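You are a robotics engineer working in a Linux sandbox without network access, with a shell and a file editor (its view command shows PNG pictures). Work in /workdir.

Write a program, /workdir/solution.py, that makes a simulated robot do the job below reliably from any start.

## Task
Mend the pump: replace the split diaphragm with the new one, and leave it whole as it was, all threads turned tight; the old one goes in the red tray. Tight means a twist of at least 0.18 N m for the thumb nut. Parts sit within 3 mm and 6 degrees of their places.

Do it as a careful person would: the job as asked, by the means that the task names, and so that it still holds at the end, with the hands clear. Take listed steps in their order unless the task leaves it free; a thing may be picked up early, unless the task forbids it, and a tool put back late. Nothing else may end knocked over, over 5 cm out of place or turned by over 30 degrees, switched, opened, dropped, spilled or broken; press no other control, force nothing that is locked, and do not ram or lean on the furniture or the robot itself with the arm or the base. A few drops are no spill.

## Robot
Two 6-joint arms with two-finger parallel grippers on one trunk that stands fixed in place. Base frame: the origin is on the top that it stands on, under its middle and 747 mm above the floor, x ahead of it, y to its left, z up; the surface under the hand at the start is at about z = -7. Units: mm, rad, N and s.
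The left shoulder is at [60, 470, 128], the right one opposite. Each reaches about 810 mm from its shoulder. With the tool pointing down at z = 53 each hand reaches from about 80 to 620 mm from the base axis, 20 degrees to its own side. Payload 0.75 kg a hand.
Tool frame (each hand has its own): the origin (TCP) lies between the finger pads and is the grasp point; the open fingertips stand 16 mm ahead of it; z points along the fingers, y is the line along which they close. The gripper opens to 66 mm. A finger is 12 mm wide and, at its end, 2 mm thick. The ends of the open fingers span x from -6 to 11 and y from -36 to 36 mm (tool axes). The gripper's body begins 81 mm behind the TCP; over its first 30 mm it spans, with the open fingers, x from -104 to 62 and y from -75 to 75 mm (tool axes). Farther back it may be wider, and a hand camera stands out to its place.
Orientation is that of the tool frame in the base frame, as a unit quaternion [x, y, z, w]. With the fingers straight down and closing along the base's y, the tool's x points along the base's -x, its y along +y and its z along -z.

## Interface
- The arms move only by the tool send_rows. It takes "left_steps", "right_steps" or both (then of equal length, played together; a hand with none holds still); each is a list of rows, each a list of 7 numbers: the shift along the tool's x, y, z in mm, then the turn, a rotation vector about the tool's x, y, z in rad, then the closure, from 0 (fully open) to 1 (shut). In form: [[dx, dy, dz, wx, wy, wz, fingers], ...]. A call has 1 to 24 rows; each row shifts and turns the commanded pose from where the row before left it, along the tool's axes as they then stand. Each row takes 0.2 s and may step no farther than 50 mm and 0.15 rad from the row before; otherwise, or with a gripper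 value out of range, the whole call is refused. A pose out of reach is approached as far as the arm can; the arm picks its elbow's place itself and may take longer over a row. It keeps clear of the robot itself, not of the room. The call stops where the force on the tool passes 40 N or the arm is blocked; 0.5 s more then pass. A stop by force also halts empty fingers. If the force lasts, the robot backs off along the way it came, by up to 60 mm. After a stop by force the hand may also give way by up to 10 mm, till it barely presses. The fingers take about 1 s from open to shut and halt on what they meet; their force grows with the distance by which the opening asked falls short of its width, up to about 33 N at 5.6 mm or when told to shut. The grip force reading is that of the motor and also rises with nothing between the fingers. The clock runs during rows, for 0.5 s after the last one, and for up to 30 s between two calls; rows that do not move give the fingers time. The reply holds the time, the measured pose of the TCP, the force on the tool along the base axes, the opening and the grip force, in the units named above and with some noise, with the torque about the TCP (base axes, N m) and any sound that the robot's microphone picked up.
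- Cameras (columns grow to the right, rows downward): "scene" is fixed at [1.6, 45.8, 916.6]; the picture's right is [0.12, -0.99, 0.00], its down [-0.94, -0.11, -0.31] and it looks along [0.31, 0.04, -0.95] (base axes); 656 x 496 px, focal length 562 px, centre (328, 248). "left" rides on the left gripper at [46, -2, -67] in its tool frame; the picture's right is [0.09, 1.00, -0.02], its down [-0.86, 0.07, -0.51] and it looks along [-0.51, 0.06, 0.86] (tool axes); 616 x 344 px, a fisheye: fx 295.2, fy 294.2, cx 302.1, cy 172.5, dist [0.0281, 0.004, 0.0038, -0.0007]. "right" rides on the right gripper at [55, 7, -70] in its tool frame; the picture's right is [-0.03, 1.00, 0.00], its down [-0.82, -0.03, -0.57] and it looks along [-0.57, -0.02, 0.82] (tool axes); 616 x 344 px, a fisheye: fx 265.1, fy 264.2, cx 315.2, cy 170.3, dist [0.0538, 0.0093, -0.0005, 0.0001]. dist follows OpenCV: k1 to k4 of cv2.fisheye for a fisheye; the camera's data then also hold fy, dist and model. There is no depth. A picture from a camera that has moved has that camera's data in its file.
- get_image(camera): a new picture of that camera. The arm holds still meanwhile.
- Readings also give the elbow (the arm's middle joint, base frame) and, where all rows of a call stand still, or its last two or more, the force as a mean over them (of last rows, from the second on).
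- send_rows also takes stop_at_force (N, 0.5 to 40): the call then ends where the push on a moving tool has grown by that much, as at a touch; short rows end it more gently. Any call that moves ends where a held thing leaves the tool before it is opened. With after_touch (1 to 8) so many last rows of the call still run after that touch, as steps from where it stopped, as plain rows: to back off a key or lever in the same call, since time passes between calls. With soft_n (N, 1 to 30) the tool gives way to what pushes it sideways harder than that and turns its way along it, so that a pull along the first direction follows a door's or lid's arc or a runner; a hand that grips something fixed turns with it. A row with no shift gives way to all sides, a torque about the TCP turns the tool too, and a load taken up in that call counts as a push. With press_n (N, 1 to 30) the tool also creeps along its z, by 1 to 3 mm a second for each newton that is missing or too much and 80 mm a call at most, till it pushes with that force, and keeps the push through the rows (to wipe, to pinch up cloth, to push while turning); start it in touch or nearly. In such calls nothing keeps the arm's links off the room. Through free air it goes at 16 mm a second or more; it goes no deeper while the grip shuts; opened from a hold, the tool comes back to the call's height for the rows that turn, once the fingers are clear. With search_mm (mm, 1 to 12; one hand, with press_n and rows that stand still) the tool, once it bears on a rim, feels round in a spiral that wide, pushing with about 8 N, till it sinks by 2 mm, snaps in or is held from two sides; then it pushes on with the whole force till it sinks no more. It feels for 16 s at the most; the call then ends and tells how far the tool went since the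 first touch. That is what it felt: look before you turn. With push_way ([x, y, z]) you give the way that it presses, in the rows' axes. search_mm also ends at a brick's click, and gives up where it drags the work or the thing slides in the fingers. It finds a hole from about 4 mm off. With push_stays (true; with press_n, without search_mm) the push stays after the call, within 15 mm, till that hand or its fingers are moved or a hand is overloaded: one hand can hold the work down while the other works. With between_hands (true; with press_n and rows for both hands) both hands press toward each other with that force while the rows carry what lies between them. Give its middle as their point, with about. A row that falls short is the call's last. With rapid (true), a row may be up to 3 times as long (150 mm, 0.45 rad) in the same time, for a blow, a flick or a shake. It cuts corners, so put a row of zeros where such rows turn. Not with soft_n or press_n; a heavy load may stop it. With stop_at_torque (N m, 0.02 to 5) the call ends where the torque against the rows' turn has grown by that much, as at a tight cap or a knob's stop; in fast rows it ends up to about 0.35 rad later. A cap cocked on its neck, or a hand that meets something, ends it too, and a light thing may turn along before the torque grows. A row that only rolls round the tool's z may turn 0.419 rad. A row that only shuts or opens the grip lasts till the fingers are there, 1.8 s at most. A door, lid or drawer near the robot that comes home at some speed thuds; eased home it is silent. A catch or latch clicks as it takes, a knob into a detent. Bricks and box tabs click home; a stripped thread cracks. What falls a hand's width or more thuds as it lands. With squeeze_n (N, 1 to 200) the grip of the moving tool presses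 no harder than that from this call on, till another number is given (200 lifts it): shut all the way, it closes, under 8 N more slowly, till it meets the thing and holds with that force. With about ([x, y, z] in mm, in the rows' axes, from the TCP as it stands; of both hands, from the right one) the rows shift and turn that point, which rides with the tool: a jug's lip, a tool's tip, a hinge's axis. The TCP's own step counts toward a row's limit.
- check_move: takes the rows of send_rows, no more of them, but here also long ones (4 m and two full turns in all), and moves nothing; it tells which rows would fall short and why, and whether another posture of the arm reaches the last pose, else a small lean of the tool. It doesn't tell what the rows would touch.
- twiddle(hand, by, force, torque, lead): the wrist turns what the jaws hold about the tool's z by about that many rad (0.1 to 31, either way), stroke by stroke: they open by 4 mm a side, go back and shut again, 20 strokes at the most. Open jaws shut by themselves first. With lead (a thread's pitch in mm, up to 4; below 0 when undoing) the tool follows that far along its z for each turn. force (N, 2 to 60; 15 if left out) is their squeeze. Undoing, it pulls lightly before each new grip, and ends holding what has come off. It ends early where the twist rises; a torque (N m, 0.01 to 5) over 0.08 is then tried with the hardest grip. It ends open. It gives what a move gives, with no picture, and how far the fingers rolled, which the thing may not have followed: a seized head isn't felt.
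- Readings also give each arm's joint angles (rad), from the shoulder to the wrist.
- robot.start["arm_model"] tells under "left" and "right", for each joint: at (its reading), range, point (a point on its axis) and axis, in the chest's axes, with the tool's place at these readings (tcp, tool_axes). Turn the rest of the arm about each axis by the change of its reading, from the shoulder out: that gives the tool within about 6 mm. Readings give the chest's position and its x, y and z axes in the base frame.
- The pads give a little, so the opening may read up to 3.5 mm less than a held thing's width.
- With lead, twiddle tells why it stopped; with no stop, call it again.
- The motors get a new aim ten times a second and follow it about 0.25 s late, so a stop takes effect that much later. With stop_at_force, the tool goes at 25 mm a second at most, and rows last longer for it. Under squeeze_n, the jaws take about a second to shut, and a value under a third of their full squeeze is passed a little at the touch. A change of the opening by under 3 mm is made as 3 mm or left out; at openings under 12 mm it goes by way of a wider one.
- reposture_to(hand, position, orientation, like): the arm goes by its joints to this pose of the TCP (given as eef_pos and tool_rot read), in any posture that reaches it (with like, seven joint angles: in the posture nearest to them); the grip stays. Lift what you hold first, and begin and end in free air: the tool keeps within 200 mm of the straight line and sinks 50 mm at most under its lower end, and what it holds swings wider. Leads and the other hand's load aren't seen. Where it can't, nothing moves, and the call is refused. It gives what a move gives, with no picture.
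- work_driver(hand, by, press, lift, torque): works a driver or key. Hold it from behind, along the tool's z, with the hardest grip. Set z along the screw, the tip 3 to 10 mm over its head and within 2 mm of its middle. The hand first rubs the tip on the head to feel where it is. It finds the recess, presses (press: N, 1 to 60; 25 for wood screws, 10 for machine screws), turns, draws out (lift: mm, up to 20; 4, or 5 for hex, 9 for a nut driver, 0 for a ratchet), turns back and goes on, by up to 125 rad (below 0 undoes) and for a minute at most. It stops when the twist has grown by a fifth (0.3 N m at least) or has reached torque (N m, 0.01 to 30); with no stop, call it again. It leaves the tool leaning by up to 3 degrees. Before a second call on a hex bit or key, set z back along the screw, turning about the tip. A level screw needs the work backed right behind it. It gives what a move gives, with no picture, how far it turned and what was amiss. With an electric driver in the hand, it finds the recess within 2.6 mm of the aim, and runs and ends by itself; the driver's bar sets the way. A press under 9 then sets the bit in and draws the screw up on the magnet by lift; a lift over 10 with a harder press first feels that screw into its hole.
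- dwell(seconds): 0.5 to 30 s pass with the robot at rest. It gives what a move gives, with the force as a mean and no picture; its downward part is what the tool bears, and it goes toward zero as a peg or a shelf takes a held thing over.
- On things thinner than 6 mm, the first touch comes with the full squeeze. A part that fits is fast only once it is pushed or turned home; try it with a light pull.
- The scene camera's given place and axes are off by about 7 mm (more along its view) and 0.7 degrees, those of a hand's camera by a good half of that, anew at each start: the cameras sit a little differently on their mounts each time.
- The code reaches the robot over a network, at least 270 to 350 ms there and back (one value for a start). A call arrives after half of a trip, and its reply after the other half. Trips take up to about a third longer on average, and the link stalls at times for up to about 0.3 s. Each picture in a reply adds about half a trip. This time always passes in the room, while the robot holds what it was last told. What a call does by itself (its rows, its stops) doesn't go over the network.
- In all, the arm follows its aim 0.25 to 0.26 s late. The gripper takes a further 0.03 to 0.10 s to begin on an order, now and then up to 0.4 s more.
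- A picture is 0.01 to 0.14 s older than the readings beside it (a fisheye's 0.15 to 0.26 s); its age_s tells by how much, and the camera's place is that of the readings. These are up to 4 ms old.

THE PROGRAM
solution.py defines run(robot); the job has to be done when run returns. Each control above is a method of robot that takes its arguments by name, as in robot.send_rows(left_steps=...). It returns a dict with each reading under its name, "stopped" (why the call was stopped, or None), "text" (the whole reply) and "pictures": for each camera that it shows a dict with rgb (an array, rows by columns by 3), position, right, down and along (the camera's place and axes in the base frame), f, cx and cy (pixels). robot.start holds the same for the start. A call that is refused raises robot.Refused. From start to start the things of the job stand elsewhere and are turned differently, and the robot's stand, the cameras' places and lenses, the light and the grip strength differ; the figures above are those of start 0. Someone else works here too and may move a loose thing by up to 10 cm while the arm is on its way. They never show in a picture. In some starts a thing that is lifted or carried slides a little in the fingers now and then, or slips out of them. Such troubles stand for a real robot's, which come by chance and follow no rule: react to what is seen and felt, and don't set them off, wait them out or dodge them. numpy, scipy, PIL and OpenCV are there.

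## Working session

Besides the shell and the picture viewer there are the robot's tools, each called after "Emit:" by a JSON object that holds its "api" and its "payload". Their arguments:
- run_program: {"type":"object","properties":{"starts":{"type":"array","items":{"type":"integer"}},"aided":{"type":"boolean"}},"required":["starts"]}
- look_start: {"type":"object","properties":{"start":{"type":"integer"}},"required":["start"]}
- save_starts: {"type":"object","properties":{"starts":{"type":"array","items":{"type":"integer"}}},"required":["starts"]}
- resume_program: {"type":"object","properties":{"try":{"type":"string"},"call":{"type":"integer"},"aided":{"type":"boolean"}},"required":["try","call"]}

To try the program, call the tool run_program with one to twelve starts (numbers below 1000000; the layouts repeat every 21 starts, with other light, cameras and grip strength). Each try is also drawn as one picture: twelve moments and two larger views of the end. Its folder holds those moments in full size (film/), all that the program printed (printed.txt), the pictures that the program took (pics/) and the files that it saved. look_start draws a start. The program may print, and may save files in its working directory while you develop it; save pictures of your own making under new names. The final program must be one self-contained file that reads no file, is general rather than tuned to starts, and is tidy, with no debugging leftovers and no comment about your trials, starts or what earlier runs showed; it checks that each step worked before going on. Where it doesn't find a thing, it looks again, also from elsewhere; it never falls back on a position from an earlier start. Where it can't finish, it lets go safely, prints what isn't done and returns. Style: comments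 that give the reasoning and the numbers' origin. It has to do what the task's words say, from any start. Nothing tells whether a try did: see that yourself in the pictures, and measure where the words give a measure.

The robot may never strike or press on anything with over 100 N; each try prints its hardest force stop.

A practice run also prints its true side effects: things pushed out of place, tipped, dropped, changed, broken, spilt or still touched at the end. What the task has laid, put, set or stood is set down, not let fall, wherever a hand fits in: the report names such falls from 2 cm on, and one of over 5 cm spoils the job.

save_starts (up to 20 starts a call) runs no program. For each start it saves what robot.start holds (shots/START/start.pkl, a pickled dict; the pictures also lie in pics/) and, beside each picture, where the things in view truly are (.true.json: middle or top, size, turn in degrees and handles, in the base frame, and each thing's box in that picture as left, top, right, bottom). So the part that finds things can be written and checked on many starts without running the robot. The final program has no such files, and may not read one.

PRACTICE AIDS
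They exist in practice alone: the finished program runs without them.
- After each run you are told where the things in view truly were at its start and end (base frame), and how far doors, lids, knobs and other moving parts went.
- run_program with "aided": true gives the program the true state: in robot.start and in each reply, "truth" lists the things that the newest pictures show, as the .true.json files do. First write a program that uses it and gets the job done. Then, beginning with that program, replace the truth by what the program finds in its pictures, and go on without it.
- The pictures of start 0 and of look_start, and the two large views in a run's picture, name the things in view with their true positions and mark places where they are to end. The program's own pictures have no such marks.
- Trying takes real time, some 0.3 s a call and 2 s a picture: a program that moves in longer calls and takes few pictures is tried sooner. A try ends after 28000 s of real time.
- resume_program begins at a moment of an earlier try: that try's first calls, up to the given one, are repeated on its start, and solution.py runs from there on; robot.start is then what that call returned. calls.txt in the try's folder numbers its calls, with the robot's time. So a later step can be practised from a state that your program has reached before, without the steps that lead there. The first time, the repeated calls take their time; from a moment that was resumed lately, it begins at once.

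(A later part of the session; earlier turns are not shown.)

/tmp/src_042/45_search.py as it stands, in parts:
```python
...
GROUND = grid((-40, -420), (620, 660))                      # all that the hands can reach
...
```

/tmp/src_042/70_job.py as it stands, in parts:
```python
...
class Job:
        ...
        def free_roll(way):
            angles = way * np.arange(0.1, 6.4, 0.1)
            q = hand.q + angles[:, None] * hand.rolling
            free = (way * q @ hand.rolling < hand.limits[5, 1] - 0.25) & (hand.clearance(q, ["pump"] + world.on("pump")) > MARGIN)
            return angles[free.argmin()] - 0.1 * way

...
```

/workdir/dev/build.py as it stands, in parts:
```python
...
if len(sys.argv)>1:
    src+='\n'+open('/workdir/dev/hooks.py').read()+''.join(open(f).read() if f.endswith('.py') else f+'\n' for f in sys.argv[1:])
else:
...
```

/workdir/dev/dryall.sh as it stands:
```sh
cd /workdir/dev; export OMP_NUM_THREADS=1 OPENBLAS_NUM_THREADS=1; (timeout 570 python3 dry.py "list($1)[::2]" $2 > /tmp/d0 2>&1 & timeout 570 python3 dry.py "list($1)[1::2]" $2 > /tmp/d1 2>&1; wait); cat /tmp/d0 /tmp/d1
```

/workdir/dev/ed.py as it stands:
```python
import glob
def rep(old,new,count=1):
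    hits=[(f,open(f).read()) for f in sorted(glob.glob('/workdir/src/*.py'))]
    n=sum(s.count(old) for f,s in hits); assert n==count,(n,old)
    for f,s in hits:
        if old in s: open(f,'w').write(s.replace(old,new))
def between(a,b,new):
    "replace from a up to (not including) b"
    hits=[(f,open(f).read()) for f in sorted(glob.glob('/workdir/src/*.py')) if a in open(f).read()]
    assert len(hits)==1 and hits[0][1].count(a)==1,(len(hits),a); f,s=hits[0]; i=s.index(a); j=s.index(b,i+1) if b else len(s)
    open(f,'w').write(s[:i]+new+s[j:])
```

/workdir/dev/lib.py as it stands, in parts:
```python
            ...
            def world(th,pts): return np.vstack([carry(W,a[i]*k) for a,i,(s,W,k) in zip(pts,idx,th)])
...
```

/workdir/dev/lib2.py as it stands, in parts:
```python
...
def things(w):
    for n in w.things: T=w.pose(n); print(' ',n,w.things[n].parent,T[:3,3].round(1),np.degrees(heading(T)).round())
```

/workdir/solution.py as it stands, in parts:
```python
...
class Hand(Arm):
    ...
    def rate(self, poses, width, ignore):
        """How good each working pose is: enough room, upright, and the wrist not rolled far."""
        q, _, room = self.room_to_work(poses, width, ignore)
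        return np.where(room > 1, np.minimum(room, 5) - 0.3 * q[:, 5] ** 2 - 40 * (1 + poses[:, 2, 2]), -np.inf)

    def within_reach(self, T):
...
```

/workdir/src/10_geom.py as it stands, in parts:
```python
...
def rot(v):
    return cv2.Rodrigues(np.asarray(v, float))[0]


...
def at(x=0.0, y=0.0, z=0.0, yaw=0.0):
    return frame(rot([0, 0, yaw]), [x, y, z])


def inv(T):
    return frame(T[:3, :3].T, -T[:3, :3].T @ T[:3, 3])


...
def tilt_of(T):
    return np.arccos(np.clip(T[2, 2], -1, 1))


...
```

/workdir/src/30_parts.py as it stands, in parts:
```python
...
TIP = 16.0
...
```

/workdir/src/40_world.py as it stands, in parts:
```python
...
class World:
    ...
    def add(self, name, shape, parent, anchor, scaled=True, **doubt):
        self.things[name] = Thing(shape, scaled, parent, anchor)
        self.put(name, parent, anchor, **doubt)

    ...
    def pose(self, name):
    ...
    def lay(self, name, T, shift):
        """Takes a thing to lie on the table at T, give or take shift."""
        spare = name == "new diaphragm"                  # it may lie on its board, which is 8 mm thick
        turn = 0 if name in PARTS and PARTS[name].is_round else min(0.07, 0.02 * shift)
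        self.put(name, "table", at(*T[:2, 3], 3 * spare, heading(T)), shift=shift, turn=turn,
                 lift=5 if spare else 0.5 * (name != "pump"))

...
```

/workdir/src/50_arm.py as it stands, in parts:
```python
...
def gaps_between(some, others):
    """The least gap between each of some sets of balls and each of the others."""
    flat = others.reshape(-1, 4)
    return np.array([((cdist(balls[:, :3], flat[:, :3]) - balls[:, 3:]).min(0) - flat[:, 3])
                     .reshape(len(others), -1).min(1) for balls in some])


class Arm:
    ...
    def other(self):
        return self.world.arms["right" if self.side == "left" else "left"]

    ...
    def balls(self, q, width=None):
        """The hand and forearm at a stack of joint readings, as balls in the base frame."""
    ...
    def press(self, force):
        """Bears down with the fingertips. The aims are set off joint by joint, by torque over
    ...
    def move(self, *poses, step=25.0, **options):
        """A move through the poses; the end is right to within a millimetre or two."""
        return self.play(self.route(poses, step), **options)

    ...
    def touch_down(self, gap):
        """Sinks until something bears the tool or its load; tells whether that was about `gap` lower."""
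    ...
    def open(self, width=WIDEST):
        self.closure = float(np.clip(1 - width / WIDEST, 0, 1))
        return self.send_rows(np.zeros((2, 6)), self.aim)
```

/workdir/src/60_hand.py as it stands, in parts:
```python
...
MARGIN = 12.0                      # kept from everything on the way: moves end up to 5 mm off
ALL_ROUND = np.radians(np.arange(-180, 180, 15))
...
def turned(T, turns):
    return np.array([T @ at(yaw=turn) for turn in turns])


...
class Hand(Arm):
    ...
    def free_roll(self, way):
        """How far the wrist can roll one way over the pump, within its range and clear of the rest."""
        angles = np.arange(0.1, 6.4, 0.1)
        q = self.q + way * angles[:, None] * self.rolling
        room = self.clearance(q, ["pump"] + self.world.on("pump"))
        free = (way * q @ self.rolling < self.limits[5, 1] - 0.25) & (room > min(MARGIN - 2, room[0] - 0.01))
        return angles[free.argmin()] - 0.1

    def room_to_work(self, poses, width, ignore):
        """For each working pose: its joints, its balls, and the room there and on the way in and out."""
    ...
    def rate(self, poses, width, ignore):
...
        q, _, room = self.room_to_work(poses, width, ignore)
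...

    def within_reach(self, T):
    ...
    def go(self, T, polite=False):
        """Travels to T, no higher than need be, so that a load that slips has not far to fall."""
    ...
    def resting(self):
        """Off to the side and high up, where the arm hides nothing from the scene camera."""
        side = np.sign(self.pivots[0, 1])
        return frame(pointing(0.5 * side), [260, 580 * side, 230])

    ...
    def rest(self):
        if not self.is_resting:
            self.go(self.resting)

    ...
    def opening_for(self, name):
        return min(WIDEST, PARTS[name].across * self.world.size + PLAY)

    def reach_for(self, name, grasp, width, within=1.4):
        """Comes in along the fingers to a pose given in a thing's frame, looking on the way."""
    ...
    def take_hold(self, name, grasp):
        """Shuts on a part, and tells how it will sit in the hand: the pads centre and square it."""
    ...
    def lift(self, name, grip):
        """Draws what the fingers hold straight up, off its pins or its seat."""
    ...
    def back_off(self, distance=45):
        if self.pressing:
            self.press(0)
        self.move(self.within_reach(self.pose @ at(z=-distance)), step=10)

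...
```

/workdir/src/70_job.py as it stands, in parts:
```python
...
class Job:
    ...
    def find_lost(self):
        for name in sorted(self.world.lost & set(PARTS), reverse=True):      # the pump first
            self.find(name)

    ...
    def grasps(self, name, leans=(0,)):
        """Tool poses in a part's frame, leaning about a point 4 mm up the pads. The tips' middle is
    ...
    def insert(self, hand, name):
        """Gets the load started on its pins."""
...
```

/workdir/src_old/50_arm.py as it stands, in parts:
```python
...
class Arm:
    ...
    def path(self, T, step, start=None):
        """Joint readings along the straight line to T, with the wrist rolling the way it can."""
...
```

View /workdir/view/a.jpg

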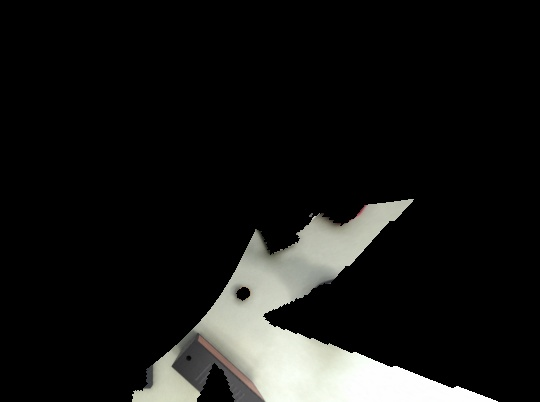

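```bash
cd /workdir/dev && cat > /tmp/e.py <<'E'
import sys; sys.path.insert(0,'/workdir/dev')
from ed import *
rep('''        """How good each working pose is: enough room, upright, and the wrist not rolled far."""
        q, _, room = self.room_to_work(poses, width, ignore)
        return np.where(room > 1, np.minimum(room, 5) - 0.3 * q[:, 5] ** 2 - 40 * (1 + poses[:, 2, 2]), -np.inf)
''','''        """How good each working pose is: enough room, both tips level, upright, the wrist not rolled far."""
        q, _, room = self.room_to_work(poses, width, ignore)
        merit = np.minimum(room, 5) - 0.3 * q[:, 5] ** 2 - 40 * (1 + poses[:, 2, 2])
        return np.where((room > 1) & (abs(poses[:, 2, 1]) < 0.15), merit, -np.inf)
''')
E
python3 /tmp/e.py; cat > p_tip.py <<'E'
_fetch=Job.fetch; TIPPED=set()
def tip(self,hand,name,want):
    w=self.world; T=w.pose(name); t0=tilt_of(T)
    leans=[t0+0.6,-(t0+0.6)]
    G=self.grasps(name,leans); r=hand.rate(T@G,hand.opening_for(name),[name]); g=G[r.argmax()]; say('# TIP',name,t0,r.max())
    hand.other.rest(); hand.reach_for(name,g,hand.opening_for(name)); hand.lift(name,hand.take_hold(name,g))
    grip=hand.grip(name); lean=np.arctan2(grip[2,0],-grip[2,2])
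    stance=w.resting(name,rot([0,lean+np.sign(lean)*0.6,0]))
    ways=turned(at(*T[:2,3],w.table),ALL_ROUND)@stance; r=hand.rate(ways@inv(grip),hand.opening_for(name),()); place=ways[r.argmax()]
    say('# TIP to',tilt_of(place),r.max())
    hand.go(at(z=30)@place@inv(grip)); hand.move(at(z=4)@place@inv(grip),step=10); hand.touch_down(4); hand.press(0)
    w.lay(name,w.pose(name),1.5); hand.open(hand.opening_for(name)); hand.back_off(); w.lost.add(name); self.find_lost()
def fetch(self,hand,name,goal):
    if name in TIPS and name not in TIPPED:
        TIPPED.add(name)
        for k in range(TIPS[name]): tip(self,hand,name,k)
    _fetch(self,hand,name,goal)
Job.fetch=fetch
TIPS={'keeper':1,'near nut':2,'new diaphragm':1,'far nut':1}
_say=say
def say(*a):
    _say(*a)
    if 'nowhere' in str(a[-1]): raise Halt
E
cat hooks.py | head -120; cat build.py
```

```text
# ======== development harness
import pickle, os, sys, time, itertools, json
np.set_printoptions(precision=1, suppress=True, linewidth=220)
MAXFAIL=4; STOP=None; RESUME=None
class Logger:
    def __init__(s,robot,n=0):
        s._r=robot; s.Refused=robot.Refused; s.start=robot.start; s._f=open('log.pkl','wb'); s.n=n; s._put('start',{},robot.start); s.truth=robot.start.get('truth'); s.fails=0; s.clock=0
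        global LOG,OUT; LOG=s; OUT=open('out.txt','w',buffering=1); os.makedirs('ov',exist_ok=True); s.pic=None
    def _put(s,n,kw,r):
        r=dict(r,n=s.n); r['pictures']={c:dict(p,rgb=None) for c,p in r.get('pictures',{}).items()}
        pickle.dump((n,kw,r),s._f); s._f.flush()
    def note(s,**kw): pickle.dump(('note',kw,{'pictures':{},'n':s.n}),s._f); s._f.flush()
    def __getattr__(s,n):
        if n.startswith('_'): raise AttributeError(n)
        def f(**kw):
            flush_pic()
            r=getattr(s._r,n)(**kw); s.n+=1; s._put(n,kw,r); s.truth=r.get('truth') or s.truth; s.clock=r.get('clock',s.clock); return r
        return f
def say(*a): print(LOG.n,*a,file=OUT)
def extra(r):
    return [l for l in r['text'].split('\n') if not l.startswith(('clock','left_','right_','chest','left joints allow','right joints allow','stops so far'))]
def world_state(w):
    return dict(x=w.x.copy(),doubt=w.doubt.copy(),where=dict(w.where),lost=set(w.lost),scene_error=w.scene_error.copy(),things={k:(next((n for n,v in globals().items() if v is t.shape),t.shape.solids),t.scaled,t.parent,t.anchor) for k,t in w.things.items()},
      arms={k:{a:b for a,b in vars(v).items() if a not in('robot','world')} for k,v in w.arms.items()})
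def world_from(d,robot=None):
    w=World(); w.x,w.doubt,w.where,w.lost,w.scene_error=d['x'].copy(),d['doubt'].copy(),dict(d['where']),set(d['lost']),d['scene_error'].copy()
    for k,(sh,sc,pa,an) in d['things'].items(): w.things[k]=Thing(globals()[sh] if isinstance(sh,str) else Shape(sh),sc,pa,an)
    for k,v in d['arms'].items():
        a=w.arms[k]=Hand.__new__(Hand); vars(a).update(v); a.robot,a.world=robot,w
    return w
def overlay(p,k=2):
    im=cv2.resize((255*(p.rgb[...,::-1]/255)**0.75).astype(np.uint8),None,fx=k,fy=k,interpolation=cv2.INTER_CUBIC)
    for ed in p.fits:
        for a,s,kn in zip(ed['uv'],ed['sup'],ed['known']): cv2.circle(im,tuple(np.round((a+.5)*k-.5).astype(int)),1,((0,255,0) if kn else (255,255,0)) if s>0.3 else (0,0,255) if kn else (255,0,255),-1)
    return im
def flush_pic():
    p=LOG.pic
    if p is not None:
        cv2.imwrite(f'ov/{p.n:04d}.jpg',overlay(p),[1,88]); LOG.pic=None; LOG.note(after=world_state(WORLD))
KEY={'pump':'air pump','cover':'pump cover','near':'thumb nut','far':'thumb nut','new':'new diaphragm','old':'split diaphragm','tray':'red tray','keeper':'arm keeper','lever':'magnet arm'}
def truth_err(name):
    c=[t for t in (LOG.truth or []) if t['name']==KEY.get(name.split()[0]) and 'centre' in t]
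    if not c: return ''
    T=WORLD.pose(name); so=WORLD.things[name].shape.solids; s=WORLD.scale(name)
    m=carry(T,s*np.array([-6 if name=='pump' else ((so[:,1]-so[:,3]).min()+(so[:,1]+so[:,3]).max())/2,0,(so[:,6].max()+(0 if name=='pump' else so[:,5].min()))/2]))
    t=min(c,key=lambda t:np.linalg.norm(m-t['centre'])); return f"| err {m-t['centre']} tilt {t['tilt']} yaw {t['yaw']}"
class Halt(BaseException): pass
def log(kind,*a):
    if kind=='picture': a[0].fits=[]; a[0].n=LOG.n; LOG.pic=a[0]; LOG.note(before=world_state(WORLD))
    elif kind=='see':
        p,name,share=a; t=''
        if sys._getframe(2).f_code.co_name=='examine':
            del p.fits[:-1]
            if not share>0.7: return
        if name in WORLD.things:
            T=WORLD.pose(name); par=WORLD.things[name].parent; rel=inv(WORLD.pose(par))@T
            t=f"at {T[:3,3]} yaw {np.degrees(heading(T)):.1f} tilt {np.degrees(np.arccos(min(1,T[2,2]))):.1f} in {par} {rel[:3,3]/(WORLD.size if par=='pump' else 1) if par!='table' else ''} s {WORLD.size:.3f} {truth_err(name)}"
        say(f"   see {name} {share:.2f} |u| {np.linalg.norm(p.fits[-1]['u']) if p.fits else 0:.1f}",t)
    elif kind=='call':
        arm,kw,r=a; f=sys._getframe(2); st=[]
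        while f and f.f_code.co_name!='attempt': st.append(f.f_code.co_name); f=f.f_back
        say(f"{r['clock']}s {arm.side[0]}",'<'.join([x for x in st if x not in('send','play')][:2]),len(kw[arm.side+'_steps']),arm.pose[:3,3],'F',arm.force,'Mz',arm.twist,'w',arm.width,f'hold {arm.other.force[2]}' if arm.other.pressing else '',r['stopped'] or '',extra(r) or '')
    elif kind=='move':
        arm,q=a; say('      miss',(arm.chain(arm.q)[0]-arm.chain(q)[0])[:3,3],'dq',1000*(arm.q-q),'bias',1000*arm.bias,'q',np.round(arm.q,2).tolist())
    elif kind=='step':
        job,title=a; i=[t for t,_ in job.steps()].index(title); flush_pic()
        pickle.dump((LOG.n,i,world_state(WORLD),{k:v for k,v in vars(job).items() if k not in('robot','world','hands')}),open(f'ck_{i}.pkl','wb'))
        say('## STEP',i,title,'t',LOG.clock,'cpu %.0f'%time.process_time()); print('step',i,'call',LOG.n,'t',LOG.clock) if 0 else 0
        if STOP==i: raise Halt
    else:
        say('#',kind,*[round(float(x),2) if isinstance(x,(float,np.floating)) else x for x in a])
        if kind=='FAILED':
            print(LOG.n,*a); LOG.fails+=1
            if LOG.fails>=MAXFAIL: raise Halt
def run(robot):
    global WORLD
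    if robot.start['clock']>0:
        import glob
        def off(f):
            try: A=pickle.load(open(f,'rb'))[2]['arms']; return round(sum(np.abs(A[s]['read'][:3,3]-robot.start[s+'_eef_pos']).sum() for s in A),1)
            except Exception: return 1e9
        f=min(sorted(glob.glob('/workdir/runs/*/ck_*.pkl'),key=os.path.getmtime)[-1500:],key=off); print('resume',f[14:],off(f))
        n,i,d,v=pickle.load(open(f,'rb')); robot=Logger(robot,n); job=Job.__new__(Job); vars(job).update(v)
        job.robot,job.world=robot,world_from(d,robot); job.hands=list(job.world.arms.values())
    else: job,i=Job(Logger(robot)),0
    WORLD=job.world
    try: job.work(job.steps()[i:])
    except Halt: print('halted')
    finally: flush_pic(); say('## END t',LOG.clock,'cpu %.0f'%time.process_time())
import sys,glob,re
src=''.join(open(f).read() for f in sorted(glob.glob('/workdir/src/*.py')))
if len(sys.argv)>1:
    src+='\n'+open('/workdir/dev/hooks.py').read()+''.join(open(f).read() if f.endswith('.py') else f+'\n' for f in sys.argv[1:])
else:
    src=''.join(l for l in src.splitlines(True) if '#DEV' not in l).rstrip()+'\n'
compile(src,'solution.py','exec')
open('/workdir/solution.py','w').write(src)
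```

```bash
cd /workdir && python3 - <<'E'
s=open('dev/hooks.py').read()
s=s.replace("job.hands=list(job.world.arms.values())\n    else","job.hands=list(job.world.arms.values())\n        if job.bare is not None: job.bare=np.pad(job.bare,((len(GROUND)-len(job.bare),0),(0,0)))\n    else")
open('dev/hooks.py','w').write(s)
E
grep "STEP 10" runs/054_start34/out.txt; python3 dev/build.py "MAXFAIL=6" dev/p_tip.py
```

```text
352 ## STEP 10 fit the new diaphragm t 762.0 cpu 50
```

Emit:
{"api": "resume_program", "payload": {"try": "054_start34", "call": 352, "aided": true}}

```text
start 34: the simulator could not run this start; take another
```

```bash
cd /workdir; ls runs | tail -5; df -h /workdir /tmp | cat; du -sh runs; free -g
```

```text
054_start34
054_start35
054_start38
054_start40
055_start34
Filesystem      Size  Used Avail Use% Mounted on
/dev/vda        252G  7.1G   75G   9% /
/dev/vda        252G  7.1G   75G   9% /
5.5G	runs
               total        used        free      shared  buff/cache   available
Mem:               3           0           3           0           0           3
Swap:              0           0           0
```

```bash
cd /workdir && ls -la runs/055_start34; grep "STEP 10" runs/054_start{38,40,205,213,217}/out.txt; grep -c "err \[" runs/054_start{38,40,205,213,217}/out.txt
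```

```text
total 132
drwxr-xr-x   3 agent agent   4096 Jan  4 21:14 .
drwxr-xr-x 112 agent agent   4096 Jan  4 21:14 ..
drwxr-xr-x   2 agent agent   4096 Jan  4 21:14 .link
-rw-r--r--   1 agent agent      0 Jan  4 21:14 printed.txt
-rw-r--r--   1 agent agent 121261 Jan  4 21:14 solution.py
runs/054_start38/out.txt:366 ## STEP 10 fit the new diaphragm t 786.0 cpu 54
runs/054_start40/out.txt:363 ## STEP 10 fit the new diaphragm t 794.9 cpu 54
runs/054_start205/out.txt:339 ## STEP 10 fit the new diaphragm t 758.8 cpu 54
runs/054_start213/out.txt:351 ## STEP 10 fit the new diaphragm t 810.4 cpu 53
runs/054_start217/out.txt:405 ## STEP 10 fit the new diaphragm t 893.1 cpu 56
runs/054_start38/out.txt:288
runs/054_start40/out.txt:296
runs/054_start205/out.txt:302
runs/054_start213/out.txt:299
runs/054_start217/out.txt:296
```

Emit:
{"api": "resume_program", "payload": {"try": "054_start205", "call": 339, "aided": true}}

```text
start 205: the program ran to its end; ended at 1742 s after 483 calls; force stops 0; side effects: none; picture: runs/056_start205/film.png
truly, at the start (base frame, mm): air pump middle [266.0, 65.0, 30.0], turned -95.0 degrees; pump cover middle [266.0, 59.0, 30.0], turned -95.0 degrees; new diaphragm middle [143.0, 303.0, 5.0], turned 42.0 degrees; thumb nut middle [272.0, 128.0, 62.0], turned -95.0 degrees; thumb nut middle [260.0, -11.0, 62.0], turned -95.0 degrees; scrap top [353.0, -90.0, -3.0], turned -84.0 degrees; red tray middle [353.0, -90.0, 3.0], turned -84.0 degrees; air pump leaflet middle [507.0, 96.0, 126.0], turned -88.0 degrees; spares board middle [248.0, 372.0, -3.0], turned -142.0 degrees; teal t-shirt middle [445.0, -371.0, 28.0], its own corners (two of the hem, then the upper outer ends) [[479.0, -426.0, -6.0], [424.0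, -384.0, -6.0], [438.0, -265.0, -6.0], [479.0, -341.0, -6.0]], the middle of its top edge [463.0, -352.0, 70.0], 17% lying open
truly, at the end (base frame, mm): air pump middle [261.0, 73.0, 30.0], turned -95.0 degrees; pump cover middle [259.0, 69.0, 30.0], turned -94.0 degrees; thumb nut middle [266.0, 137.0, 62.0], turned -157.0 degrees; thumb nut middle [255.0, -2.0, 62.0], turned 33.0 degrees; split diaphragm middle [357.0, -89.0, 8.0], turned 34.0 degrees; scrap top [353.0, -90.0, -3.0], turned -84.0 degrees; spares board middle [248.0, 372.0, -3.0], turned -142.0 degrees; teal t-shirt middle [445.0, -371.0, 28.0], its own corners (two of the hem, then the upper outer ends) [[479.0, -426.0, -6.0], [424.0, -384.0, -6.0], [438.0, -265.0, -6.0], [479.0, -341.0, -6.0]], the middle of its top edge [463.0, -352.0, 70.0], 17% lying open; temple leaflet middle [522.0, -922.0, 126.0], turned -81.0 degrees
resume 054_start205/ck_10.pkl 1.1
343 the new diaphragm has moved
The pump is mended, both nuts are tight, and the old diaphragm is in the tray.
```

```bash
cd /workdir && grep -E "STEP|TIP|FAILED|hollow|ground|pinch.*w|sunk|tight" runs/056_start205/out.txt | grep -v "hold " | cut -c1-110; grep -E "see (keeper|near nut|far nut|new dia)" runs/056_start205/out.txt | awk '{n=$1; l[n]=$0} END{for(n in l) print l[n]}' | sort -n | sed -E 's/\|u\|.*\] yaw \S+ tilt ([0-9.]+) in (\S+).*err \[.*\] tilt ([0-9]+).*/est \1 \2 true \3/' | awk '{k=$3" "$NF" "$(NF-2); if(k!=p) print; p=k}' | cut -c1-80 | head -70
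```

```text
339 ## STEP 10 fit the new diaphragm t 0 cpu 1
340 # TIP new diaphragm 0.0 -1.986619481523582
343 # FAILED the new diaphragm has moved
359 804.3s l open<pinch 2 [ 54.6 307.8  22. ] F [-1.6  0.5  1.3] Mz -0.05 w 1.8   
373 # sunk [-9.1 -0.6 -2.1]
378 ## STEP 11 fit the lever t 841.7 cpu 3
385 853.9s l open<pinch 2 [293.  239.7  11.5] F [-3.8  5.3  0.7] Mz 0.04 w 15.6   
393 # sunk [-10.1  -0.1  -4.5]
399 ## STEP 12 fit the keeper t 881.3 cpu 4
399 # TIP keeper 0.0 -2.0932578674161126
406 894.5s l open<pinch 2 [223.1 228.9  11.4] F [-0.4  1.9  2.2] Mz -0.1 w 15.3   
409 # TIP to 1.191756448332348 -3.1063639730044112
423 # hollow 0.05
423 # hollow -0.08
431 946.8s l open<pinch 2 [201.2 242.3  13.5] F [1.6 2.  0.8] Mz -0.17 w 15.3   
439 # ground -0.97
450 # hollow -0.42
450 # hollow 0.0
457 993.7s l open<pinch 2 [313.5 233.6  14.4] F [ 1.7 -1.7  3.7] Mz 0.01 w 15.3   
470 # sunk [-44.9   0.1  -4.9]
476 ## STEP 13 fit the cover t 1027.2 cpu 10
492 1058.6s l open<pinch 2 [108.1 100.7  43.3] F [ 0.4 -2.3  3. ] Mz 0.02 w 58.8   
506 # sunk [-1.8 -1.  -5.6]
511 ## STEP 14 screw the near nut tight t 1091.9 cpu 18
516 # TIP near nut 0.0 -2.05906759356289
523 1110.7s l open<pinch 2 [161.6 187.4  10.9] F [-1.  -0.7  1.3] Mz 0.09 w 23.9   
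526 # TIP to 1.200302602554007 -3.193701990996864
540 # TIP near nut 0.0 -2.071130667097693
548 1157.8s l open<pinch 2 [170.3 187.8   9.5] F [-0.3 -0.1  0.6] Mz 0.02 w 23.9   
551 # TIP to 1.2009420345687527 -3.186735751870721
572 1201.4s l open<pinch 2 [182.8 194.4  12.9] F [0.9 1.8 3.4] Mz -0.01 w 23.9   
588 # sunk [-69.4  -1.3  -6.5]
667 # tight 0.34 -0.41
667 ## STEP 15 screw the far nut tight t 1403.6 cpu 26
673 # TIP far nut 0.0 -2.51344247569983
682 1432.2s l open<pinch 2 [ 216.4 -110.5   10.9] F [-0.9  3.6  2.8] Mz 0.11 w 24.2   
685 # TIP to 1.2003865801605458 -2.7374967870588627
708 1491.8s r open<pinch 2 [ 230.6 -117.1   11. ] F [0.6 0.4 0. ] Mz 0.02 w 23.9   
715 # ground 0.81
729 1530.4s l open<pinch 2 [133.6  -5.6  12.4] F [ 0.3  7.5 -0.4] Mz -0.01 w 23.9   
750 # sunk [68.1 -0.  -6.2]
819 # tight 0.33 0.15
819 ## STEP 16 put the pump back t 1729.0 cpu 36
343    see new diaphragm 1.00 est 0.0 table true 0
361    see new diaphragm 0.29 est 0.1 left true 0
368    see new diaphragm 0.97 est 0.4 left true 1
402    see keeper 0.96 est 0.0 table true 0
408    see keeper 1.00 est 0.5 left true 0
423    see keeper 0.79 est 123.8 table true 90
433    see keeper 1.00 est 88.0 left true 89
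436    see keeper 1.00 est 25.8 left true 27
443    see keeper 0.97 est 0.0 table true 0
459    see keeper 1.00 est 0.1 left true 0
462    see keeper 1.00 est 0.4 left true 1
466    see keeper 1.00 est 0.0 left true 0
519    see near nut 0.96 est 0.0 table true 0
525    see near nut 1.00 est 0.7 left true 0
540    see near nut 0.91 est 0.0 table true 0
550    see near nut 1.00 est 0.7 left true 1
565    see near nut 0.91 est 0.0 table true 0
574    see near nut 0.98 est 0.3 left true 0
582    see near nut 0.98 est 0.8 left true 1
596    see near nut nan est 0.0 pump true 0
676    see far nut 0.99 est 0.0 table true 0
684    see far nut 1.00 est 0.4 left true 0
701    see far nut 0.94 est 0.0 table true 0
710    see far nut 1.00 est 0.3 right true 0
713    see far nut 0.98 est 0.8 right true 1
719    see far nut 0.97 est 0.0 table true 0
731    see far nut 1.00 est 0.3 left true 1
734    see near nut 0.97 est 0.0 pump true 0
756    see far nut nan est 0.0 pump true 0
```

```bash
cd /workdir && python3 dev/build.py "MAXFAIL=6" && cp -r src bak/src_057 && timeout 560 bash dev/dryall.sh "(0,1,3,8,9,12,15,19)" 2>&1 | tail -20
```

```text
0 [220.  36.] -74 n:l51/2.6^5 f:r13/6.0^8 k:l27@0^5 o:l22@40^8 n:l36/2.9^5 f:r50/3.4^5 538 147 71s
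3 [272.  74.] -166 n:l38/4.7^5 f:r31/3.7^5 k:l34@0^5 o:l23@-31^8 n:l50/4.7^5 FAIL screw the near nut tight: there is no room to turn the near nut strokes<tighten<screw_on 469 121 58s
9 [158.  74.] -78 n:l41/2.4^3 f:r30/6.0^8 k:l26@0^8 o:l26@46^8 n:l65/5.8^8 f:r67/3.4^5 543 139 63s
15 [342.  76.] -154 n:l44/4.5^5 f:r26/3.1^5 k:l26@0^5 o:r25@-33^8 n:l64/5.8^8 f:r28/3.1^5 548 142 59s
1 [202. 202.] -54 MOVE[206.  84.]-20 n:l49/3.7^5 f:r39/5.8^8 k:l24@-0^8 o:l23@42^8 n:l16/5.8^8 f:r31/4.5^5 MOVE[202. 202.]-54 575 158 68s
8 [336. 320.] -94 MOVE[200. 108.]-160 n:l41/3.9^5 f:r16/5.8^8 k:l24@0^8 o:r18@-31^5 n:l38/4.2^5 f:r26/3.7^5 MOVE[336. 320.]-94 578 162 63s
12 [282.  46.] -10 n:l40/3.1^3 f:l27/2.6^5 k:l28@-0^8 o:l30@46^5 n:l53/3.7^5 f:l26/2.9^5 547 144 65s
19 [218. 124.] -82 n:l50/3.1^5 f:r26/5.8^8 k:l29@0^8 o:l27@43^8 n:l71/6.0^8 f:r51/3.4^5 545 145 57s
```

```bash
cd /workdir && cat dev/dryall.sh dev/dry.py
```

```text
cd /workdir/dev; export OMP_NUM_THREADS=1 OPENBLAS_NUM_THREADS=1; (timeout 570 python3 dry.py "list($1)[::2]" $2 > /tmp/d0 2>&1 & timeout 570 python3 dry.py "list($1)[1::2]" $2 > /tmp/d1 2>&1; wait); cat /tmp/d0 /tmp/d1
# kinematic dry run: perfect arm, perfect vision
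from lib2 import *
import lib2
class R:
    class Refused(Exception): pass
def setup(k,shift=None):
    d=sorted(glob.glob(f'/workdir/runs/03[12]_start{k}'))[-1]; L=load(d+'/log.pkl'); r=R(); r.start=L[0][2]
    for x in (r.start,L[-1][2]):
        for p in x['pictures'].values(): p['rgb']=cv2.imdecode(p['rgb'],1)
    job=Job(r); job.look_inside=lambda:0
    def ov():
        p=Picture(L[-1][2],'scene'); p.joints={k:np.array(L[-1][2][k+'_joint angles'] if k+'_joint angles' in L[-1][2] else L[-2][2][k+'_joint angles'])[JOINTS] for k in ('left','right')}; return p
    job.overview=ov
    T={t['name']:t for x in L for t in x[2].get('truth') or [] if 'centre' in t}
    if 'pump cover' in T: job.world.x[job.world.where['size']]=T['pump cover']['size'][0]/160
    return job
STAT={'rows':0,'pics':0}
def setq(a,q): a.q=a.aim=np.array(q); a.read=a.chain(a.q)[0]
def play(a,path,learn=0): STAT['rows']+=len(path)+6; setq(a,path[-1])
def look(a):
    STAT['pics']+=1
def opn(a,width=WIDEST):
    a.closure=1-width/WIDEST; a.width=width
def pinch(a,name): a.closure=1; a.width=PARTS[name].across*a.world.size
def roll(a,angle,speed=0,**o):
    setq(a,a.q+angle*a.rolling); a.twist=.4*(speed==.05); STAT['n']=STAT.get('n',0)+abs(angle)*bool(o); st=STAT['n']>35
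    assert abs(a.q[5])<a.limits[5,1],'roll limit'
    if st: STAT['n']=0
    return {'stopped':st}
def press(a,f): a.pressing=f>0; a.heard+='snap'*(f>17)
for n,f in dict(play=play,look=look,open=opn,pinch=pinch,roll=roll,press=press,touch_down=lambda a,m:True).items(): setattr(Hand,n,f)
World.see=lambda *a:1.0; World.see_fingers=lambda *a:True; World.recognise=lambda *a,**k:True
_Plan=lib2.Plan
class NoPlan:
    def cluttered(s): return np.zeros(GROUND.shape[:2],bool),np.ones(GROUND.shape[:2],bool)
lib2.Plan=lambda w,p,*a: NoPlan() if p is None else _Plan(w,p,*a)
_find=Job.find
Job.find=lambda s,n,**k:_find(s,n,**k) if n in('pump','tray','cover') else s.world.lost.discard(n)
def go(k,seed=0):
    job=setup(k); t=time.time(); out=[]; STAT.update(rows=0,pics=0)
    def lg(kind,*a):
        if kind=='team' and sys._getframe(2).f_code.co_name=='hold_for': out.append(f"{a[0][:1]}:{a[1][0]}{a[3]:.0f}"+(f"/{a[4]:.1f}" if a[4] else f"@{a[7][0]:.0f}")+f"^{a[6]}"[:4].replace('0.',''))
        if kind=='move pump': out.append(f'MOVE{a[0].round()}{a[1]:.0f}')
    lib2.log=lg
    for i,(title,step) in enumerate(job.steps()):
        try: step()
        except Failed as e:
            import traceback; out.append(f"FAIL {title}: {e} "+'<'.join(f.name for f in traceback.extract_tb(e.__traceback__)[:0:-1])); break
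        if i==0:
            if seed:
                g=np.random.default_rng(seed*100+k); w=job.world; P=w.pose('pump')
                while 1:
                    a=g.uniform(0,6.3); w.lay('pump',at(*g.uniform(40,100)*np.array([np.cos(a),np.sin(a)]))@P@at(yaw=g.uniform(-.5,.5)),1)
                    if w.distance(carry(w.pose('pump'),[[x,0,10] for x in range(-60,61,20)]),['tray','leaflet','stand','new diaphragm']).min()>45: break
            P=job.world.pose('pump'); out.append(f"{P[:2,3].round()} {np.degrees(heading(P)):.0f}")
    print(k,*out,STAT['rows']//5,STAT['pics'],'%.0fs'%(time.time()-t),flush=True); return job
if __name__=='__main__':
    for k in eval(sys.argv[1]): go(k,int(sys.argv[2]) if len(sys.argv)>2 else 0)
```

```bash
cd /workdir && sed -n 262,282p src/70_job.py; cd dev && cat > /tmp/a.py <<'E'
import sys; sys.path.insert(0,'/workdir/dev')
from dry import *
job=go(3); w=job.world; things(w); h=job.hands[0]; print(h.q)
for a in np.arange(-3,3.1,0.3):
    q=h.q.copy(); q[5]=a; b=h.balls(q)
    print(round(a,1),'other',gaps_between(b,h.other.balls(h.other.q))[0,0].round(1),{n:round(w.room(b,[m for m in w.things if m!=n])[0],1) for n in ('stand','leaflet','far nut')})
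print(h.free_roll(1),h.free_roll(-1))
E
python3 /tmp/a.py
```

```text
                if is_nut:
                    stroke = sum(np.where((apart < MARGIN + 6) & (roll > roll[i]), roll, np.pi).min(0)
                                 for roll in (q[:, 5:], -q[:, 5:]))
                    liking += 6 * stroke - 999 * (stroke < 1.5)
                else:
                    liking += 30 * leverage - 999 * (leverage < 0.42) * (name in self.stubborn)
                few = np.argsort(-np.minimum(apart[i], 50) - liking)[:50]
                gaps = gaps_between(swept(balls[[i]], poses[[i]], (35, 70), () if is_nut else (30, 60)),
                                    swept(holding[few], holds[few], (50,), ()))[0]
                crossed = (holding[few, WRIST, 1] - balls[i, WRIST, 1]) * worker.pivots[0, 1] > 0
                merit = np.minimum(gaps, 25) + liking[few] - 999 * (gaps < 10) - 10 * crossed
                if merit.max() > -500:
                    plans.append((merit.max(), worker, grasps[i], inv(world.pose("pump")) @ holds[few[merit.argmax()]]))
                    plans[-1] += (gaps[merit.argmax()], stroke[few[merit.argmax()]] if is_nut else 0)  #DEV
        if not plans:
            return None
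        b = max(plans, key=lambda plan: plan[0]); log("team", name, b[1].side, b[0], b[4], b[5], np.arccos(-b[2][2, 2]), np.arccos(-b[3][2, 2]), carry(b[3], [3, 0, TIP]))  #DEV
        return max(plans, key=lambda plan: plan[0])[1:4]

    def hold_for(self, name):
        """Holds the pump down, and puts the other hand's open fingers round a part."""
3 [272.  74.] -166 n:l38/4.7^5 f:r31/3.7^5 k:l34@0^5 o:l23@-31^8 n:l50/4.7^5 FAIL screw the near nut tight: there is no room to turn the near nut strokes<tighten<screw_on 469 121 57s
  stand table [ 0.  0. -5.] 0.0
  leaflet table [426. -84.  -5.] -106.0
  tray table [ 288. -136.   -5.] -6.0
  old diaphragm table [ 288. -136.   -5.] -66.0
  new diaphragm pump [280.2  76.1  15.8] -166.0
  lever pump [280.2  76.1  27.1] -166.0
  keeper pump [313.2  84.3  34.6] -166.0
  cover pump [272.   74.    6.3] -166.0
  pump table [272.  74.  -5.] -166.0
  near nut pump [334.3  89.5  56.3] -166.0
  far nut table [134. -36.  -5.] 75.0
[ 0.95  0.45  1.45  0.    1.24 -1.81]
-3.0 other 44.1 {'stand': np.float64(64.1), 'leaflet': np.float64(64.1), 'far nut': np.float64(64.1)}
-2.7 other 20.7 {'stand': np.float64(64.1), 'leaflet': np.float64(64.1), 'far nut': np.float64(64.1)}
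-2.4 other 2.4 {'stand': np.float64(64.1), 'leaflet': np.float64(64.1), 'far nut': np.float64(64.1)}
-2.1 other 4.8 {'stand': np.float64(64.1), 'leaflet': np.float64(64.1), 'far nut': np.float64(64.1)}
-1.8 other 9.9 {'stand': np.float64(64.1), 'leaflet': np.float64(64.1), 'far nut': np.float64(64.1)}
-1.5 other 14.2 {'stand': np.float64(64.1), 'leaflet': np.float64(64.1), 'far nut': np.float64(64.1)}
-1.2 other 34.4 {'stand': np.float64(64.1), 'leaflet': np.float64(64.1), 'far nut': np.float64(64.1)}
-0.9 other 35.2 {'stand': np.float64(64.1), 'leaflet': np.float64(64.1), 'far nut': np.float64(64.1)}
-0.6 other 34.2 {'stand': np.float64(64.1), 'leaflet': np.float64(64.1), 'far nut': np.float64(64.1)}
-0.3 other 35.6 {'stand': np.float64(64.1), 'leaflet': np.float64(64.1), 'far nut': np.float64(64.1)}
-0.0 other 41.4 {'stand': np.float64(64.1), 'leaflet': np.float64(64.1), 'far nut': np.float64(64.1)}
0.3 other 43.7 {'stand': np.float64(64.1), 'leaflet': np.float64(64.1), 'far nut': np.float64(64.1)}
0.6 other 45.8 {'stand': np.float64(64.1), 'leaflet': np.float64(64.1), 'far nut': np.float64(64.1)}
0.9 other 43.9 {'stand': np.float64(64.1), 'leaflet': np.float64(64.1), 'far nut': np.float64(64.1)}
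1.2 other 50.7 {'stand': np.float64(64.1), 'leaflet': np.float64(64.1), 'far nut': np.float64(64.1)}
1.5 other 51.6 {'stand': np.float64(64.1), 'leaflet': np.float64(64.1), 'far nut': np.float64(64.1)}
1.8 other 43.0 {'stand': np.float64(64.1), 'leaflet': np.float64(64.1), 'far nut': np.float64(64.1)}
2.1 other 34.2 {'stand': np.float64(64.1), 'leaflet': np.float64(64.1), 'far nut': np.float64(64.1)}
2.4 other 35.6 {'stand': np.float64(64.1), 'leaflet': np.float64(64.1), 'far nut': np.float64(64.1)}
2.7 other 36.4 {'stand': np.float64(64.1), 'leaflet': np.float64(64.1), 'far nut': np.float64(64.1)}
3.0 other 42.8 {'stand': np.float64(64.1), 'leaflet': np.float64(64.1), 'far nut': np.float64(64.1)}
4.6000000000000005 0.1
```

```bash
cd /workdir/dev && python3 - <<'E'
from ed import *
rep("room > min(MARGIN - 2, room[0] - 0.01))","room > min(MARGIN - 2, room[0] - 1))")
E
cd .. && python3 dev/build.py "MAXFAIL=6" && cp -r src/* bak/src_057/
```

```text
(no output)
```

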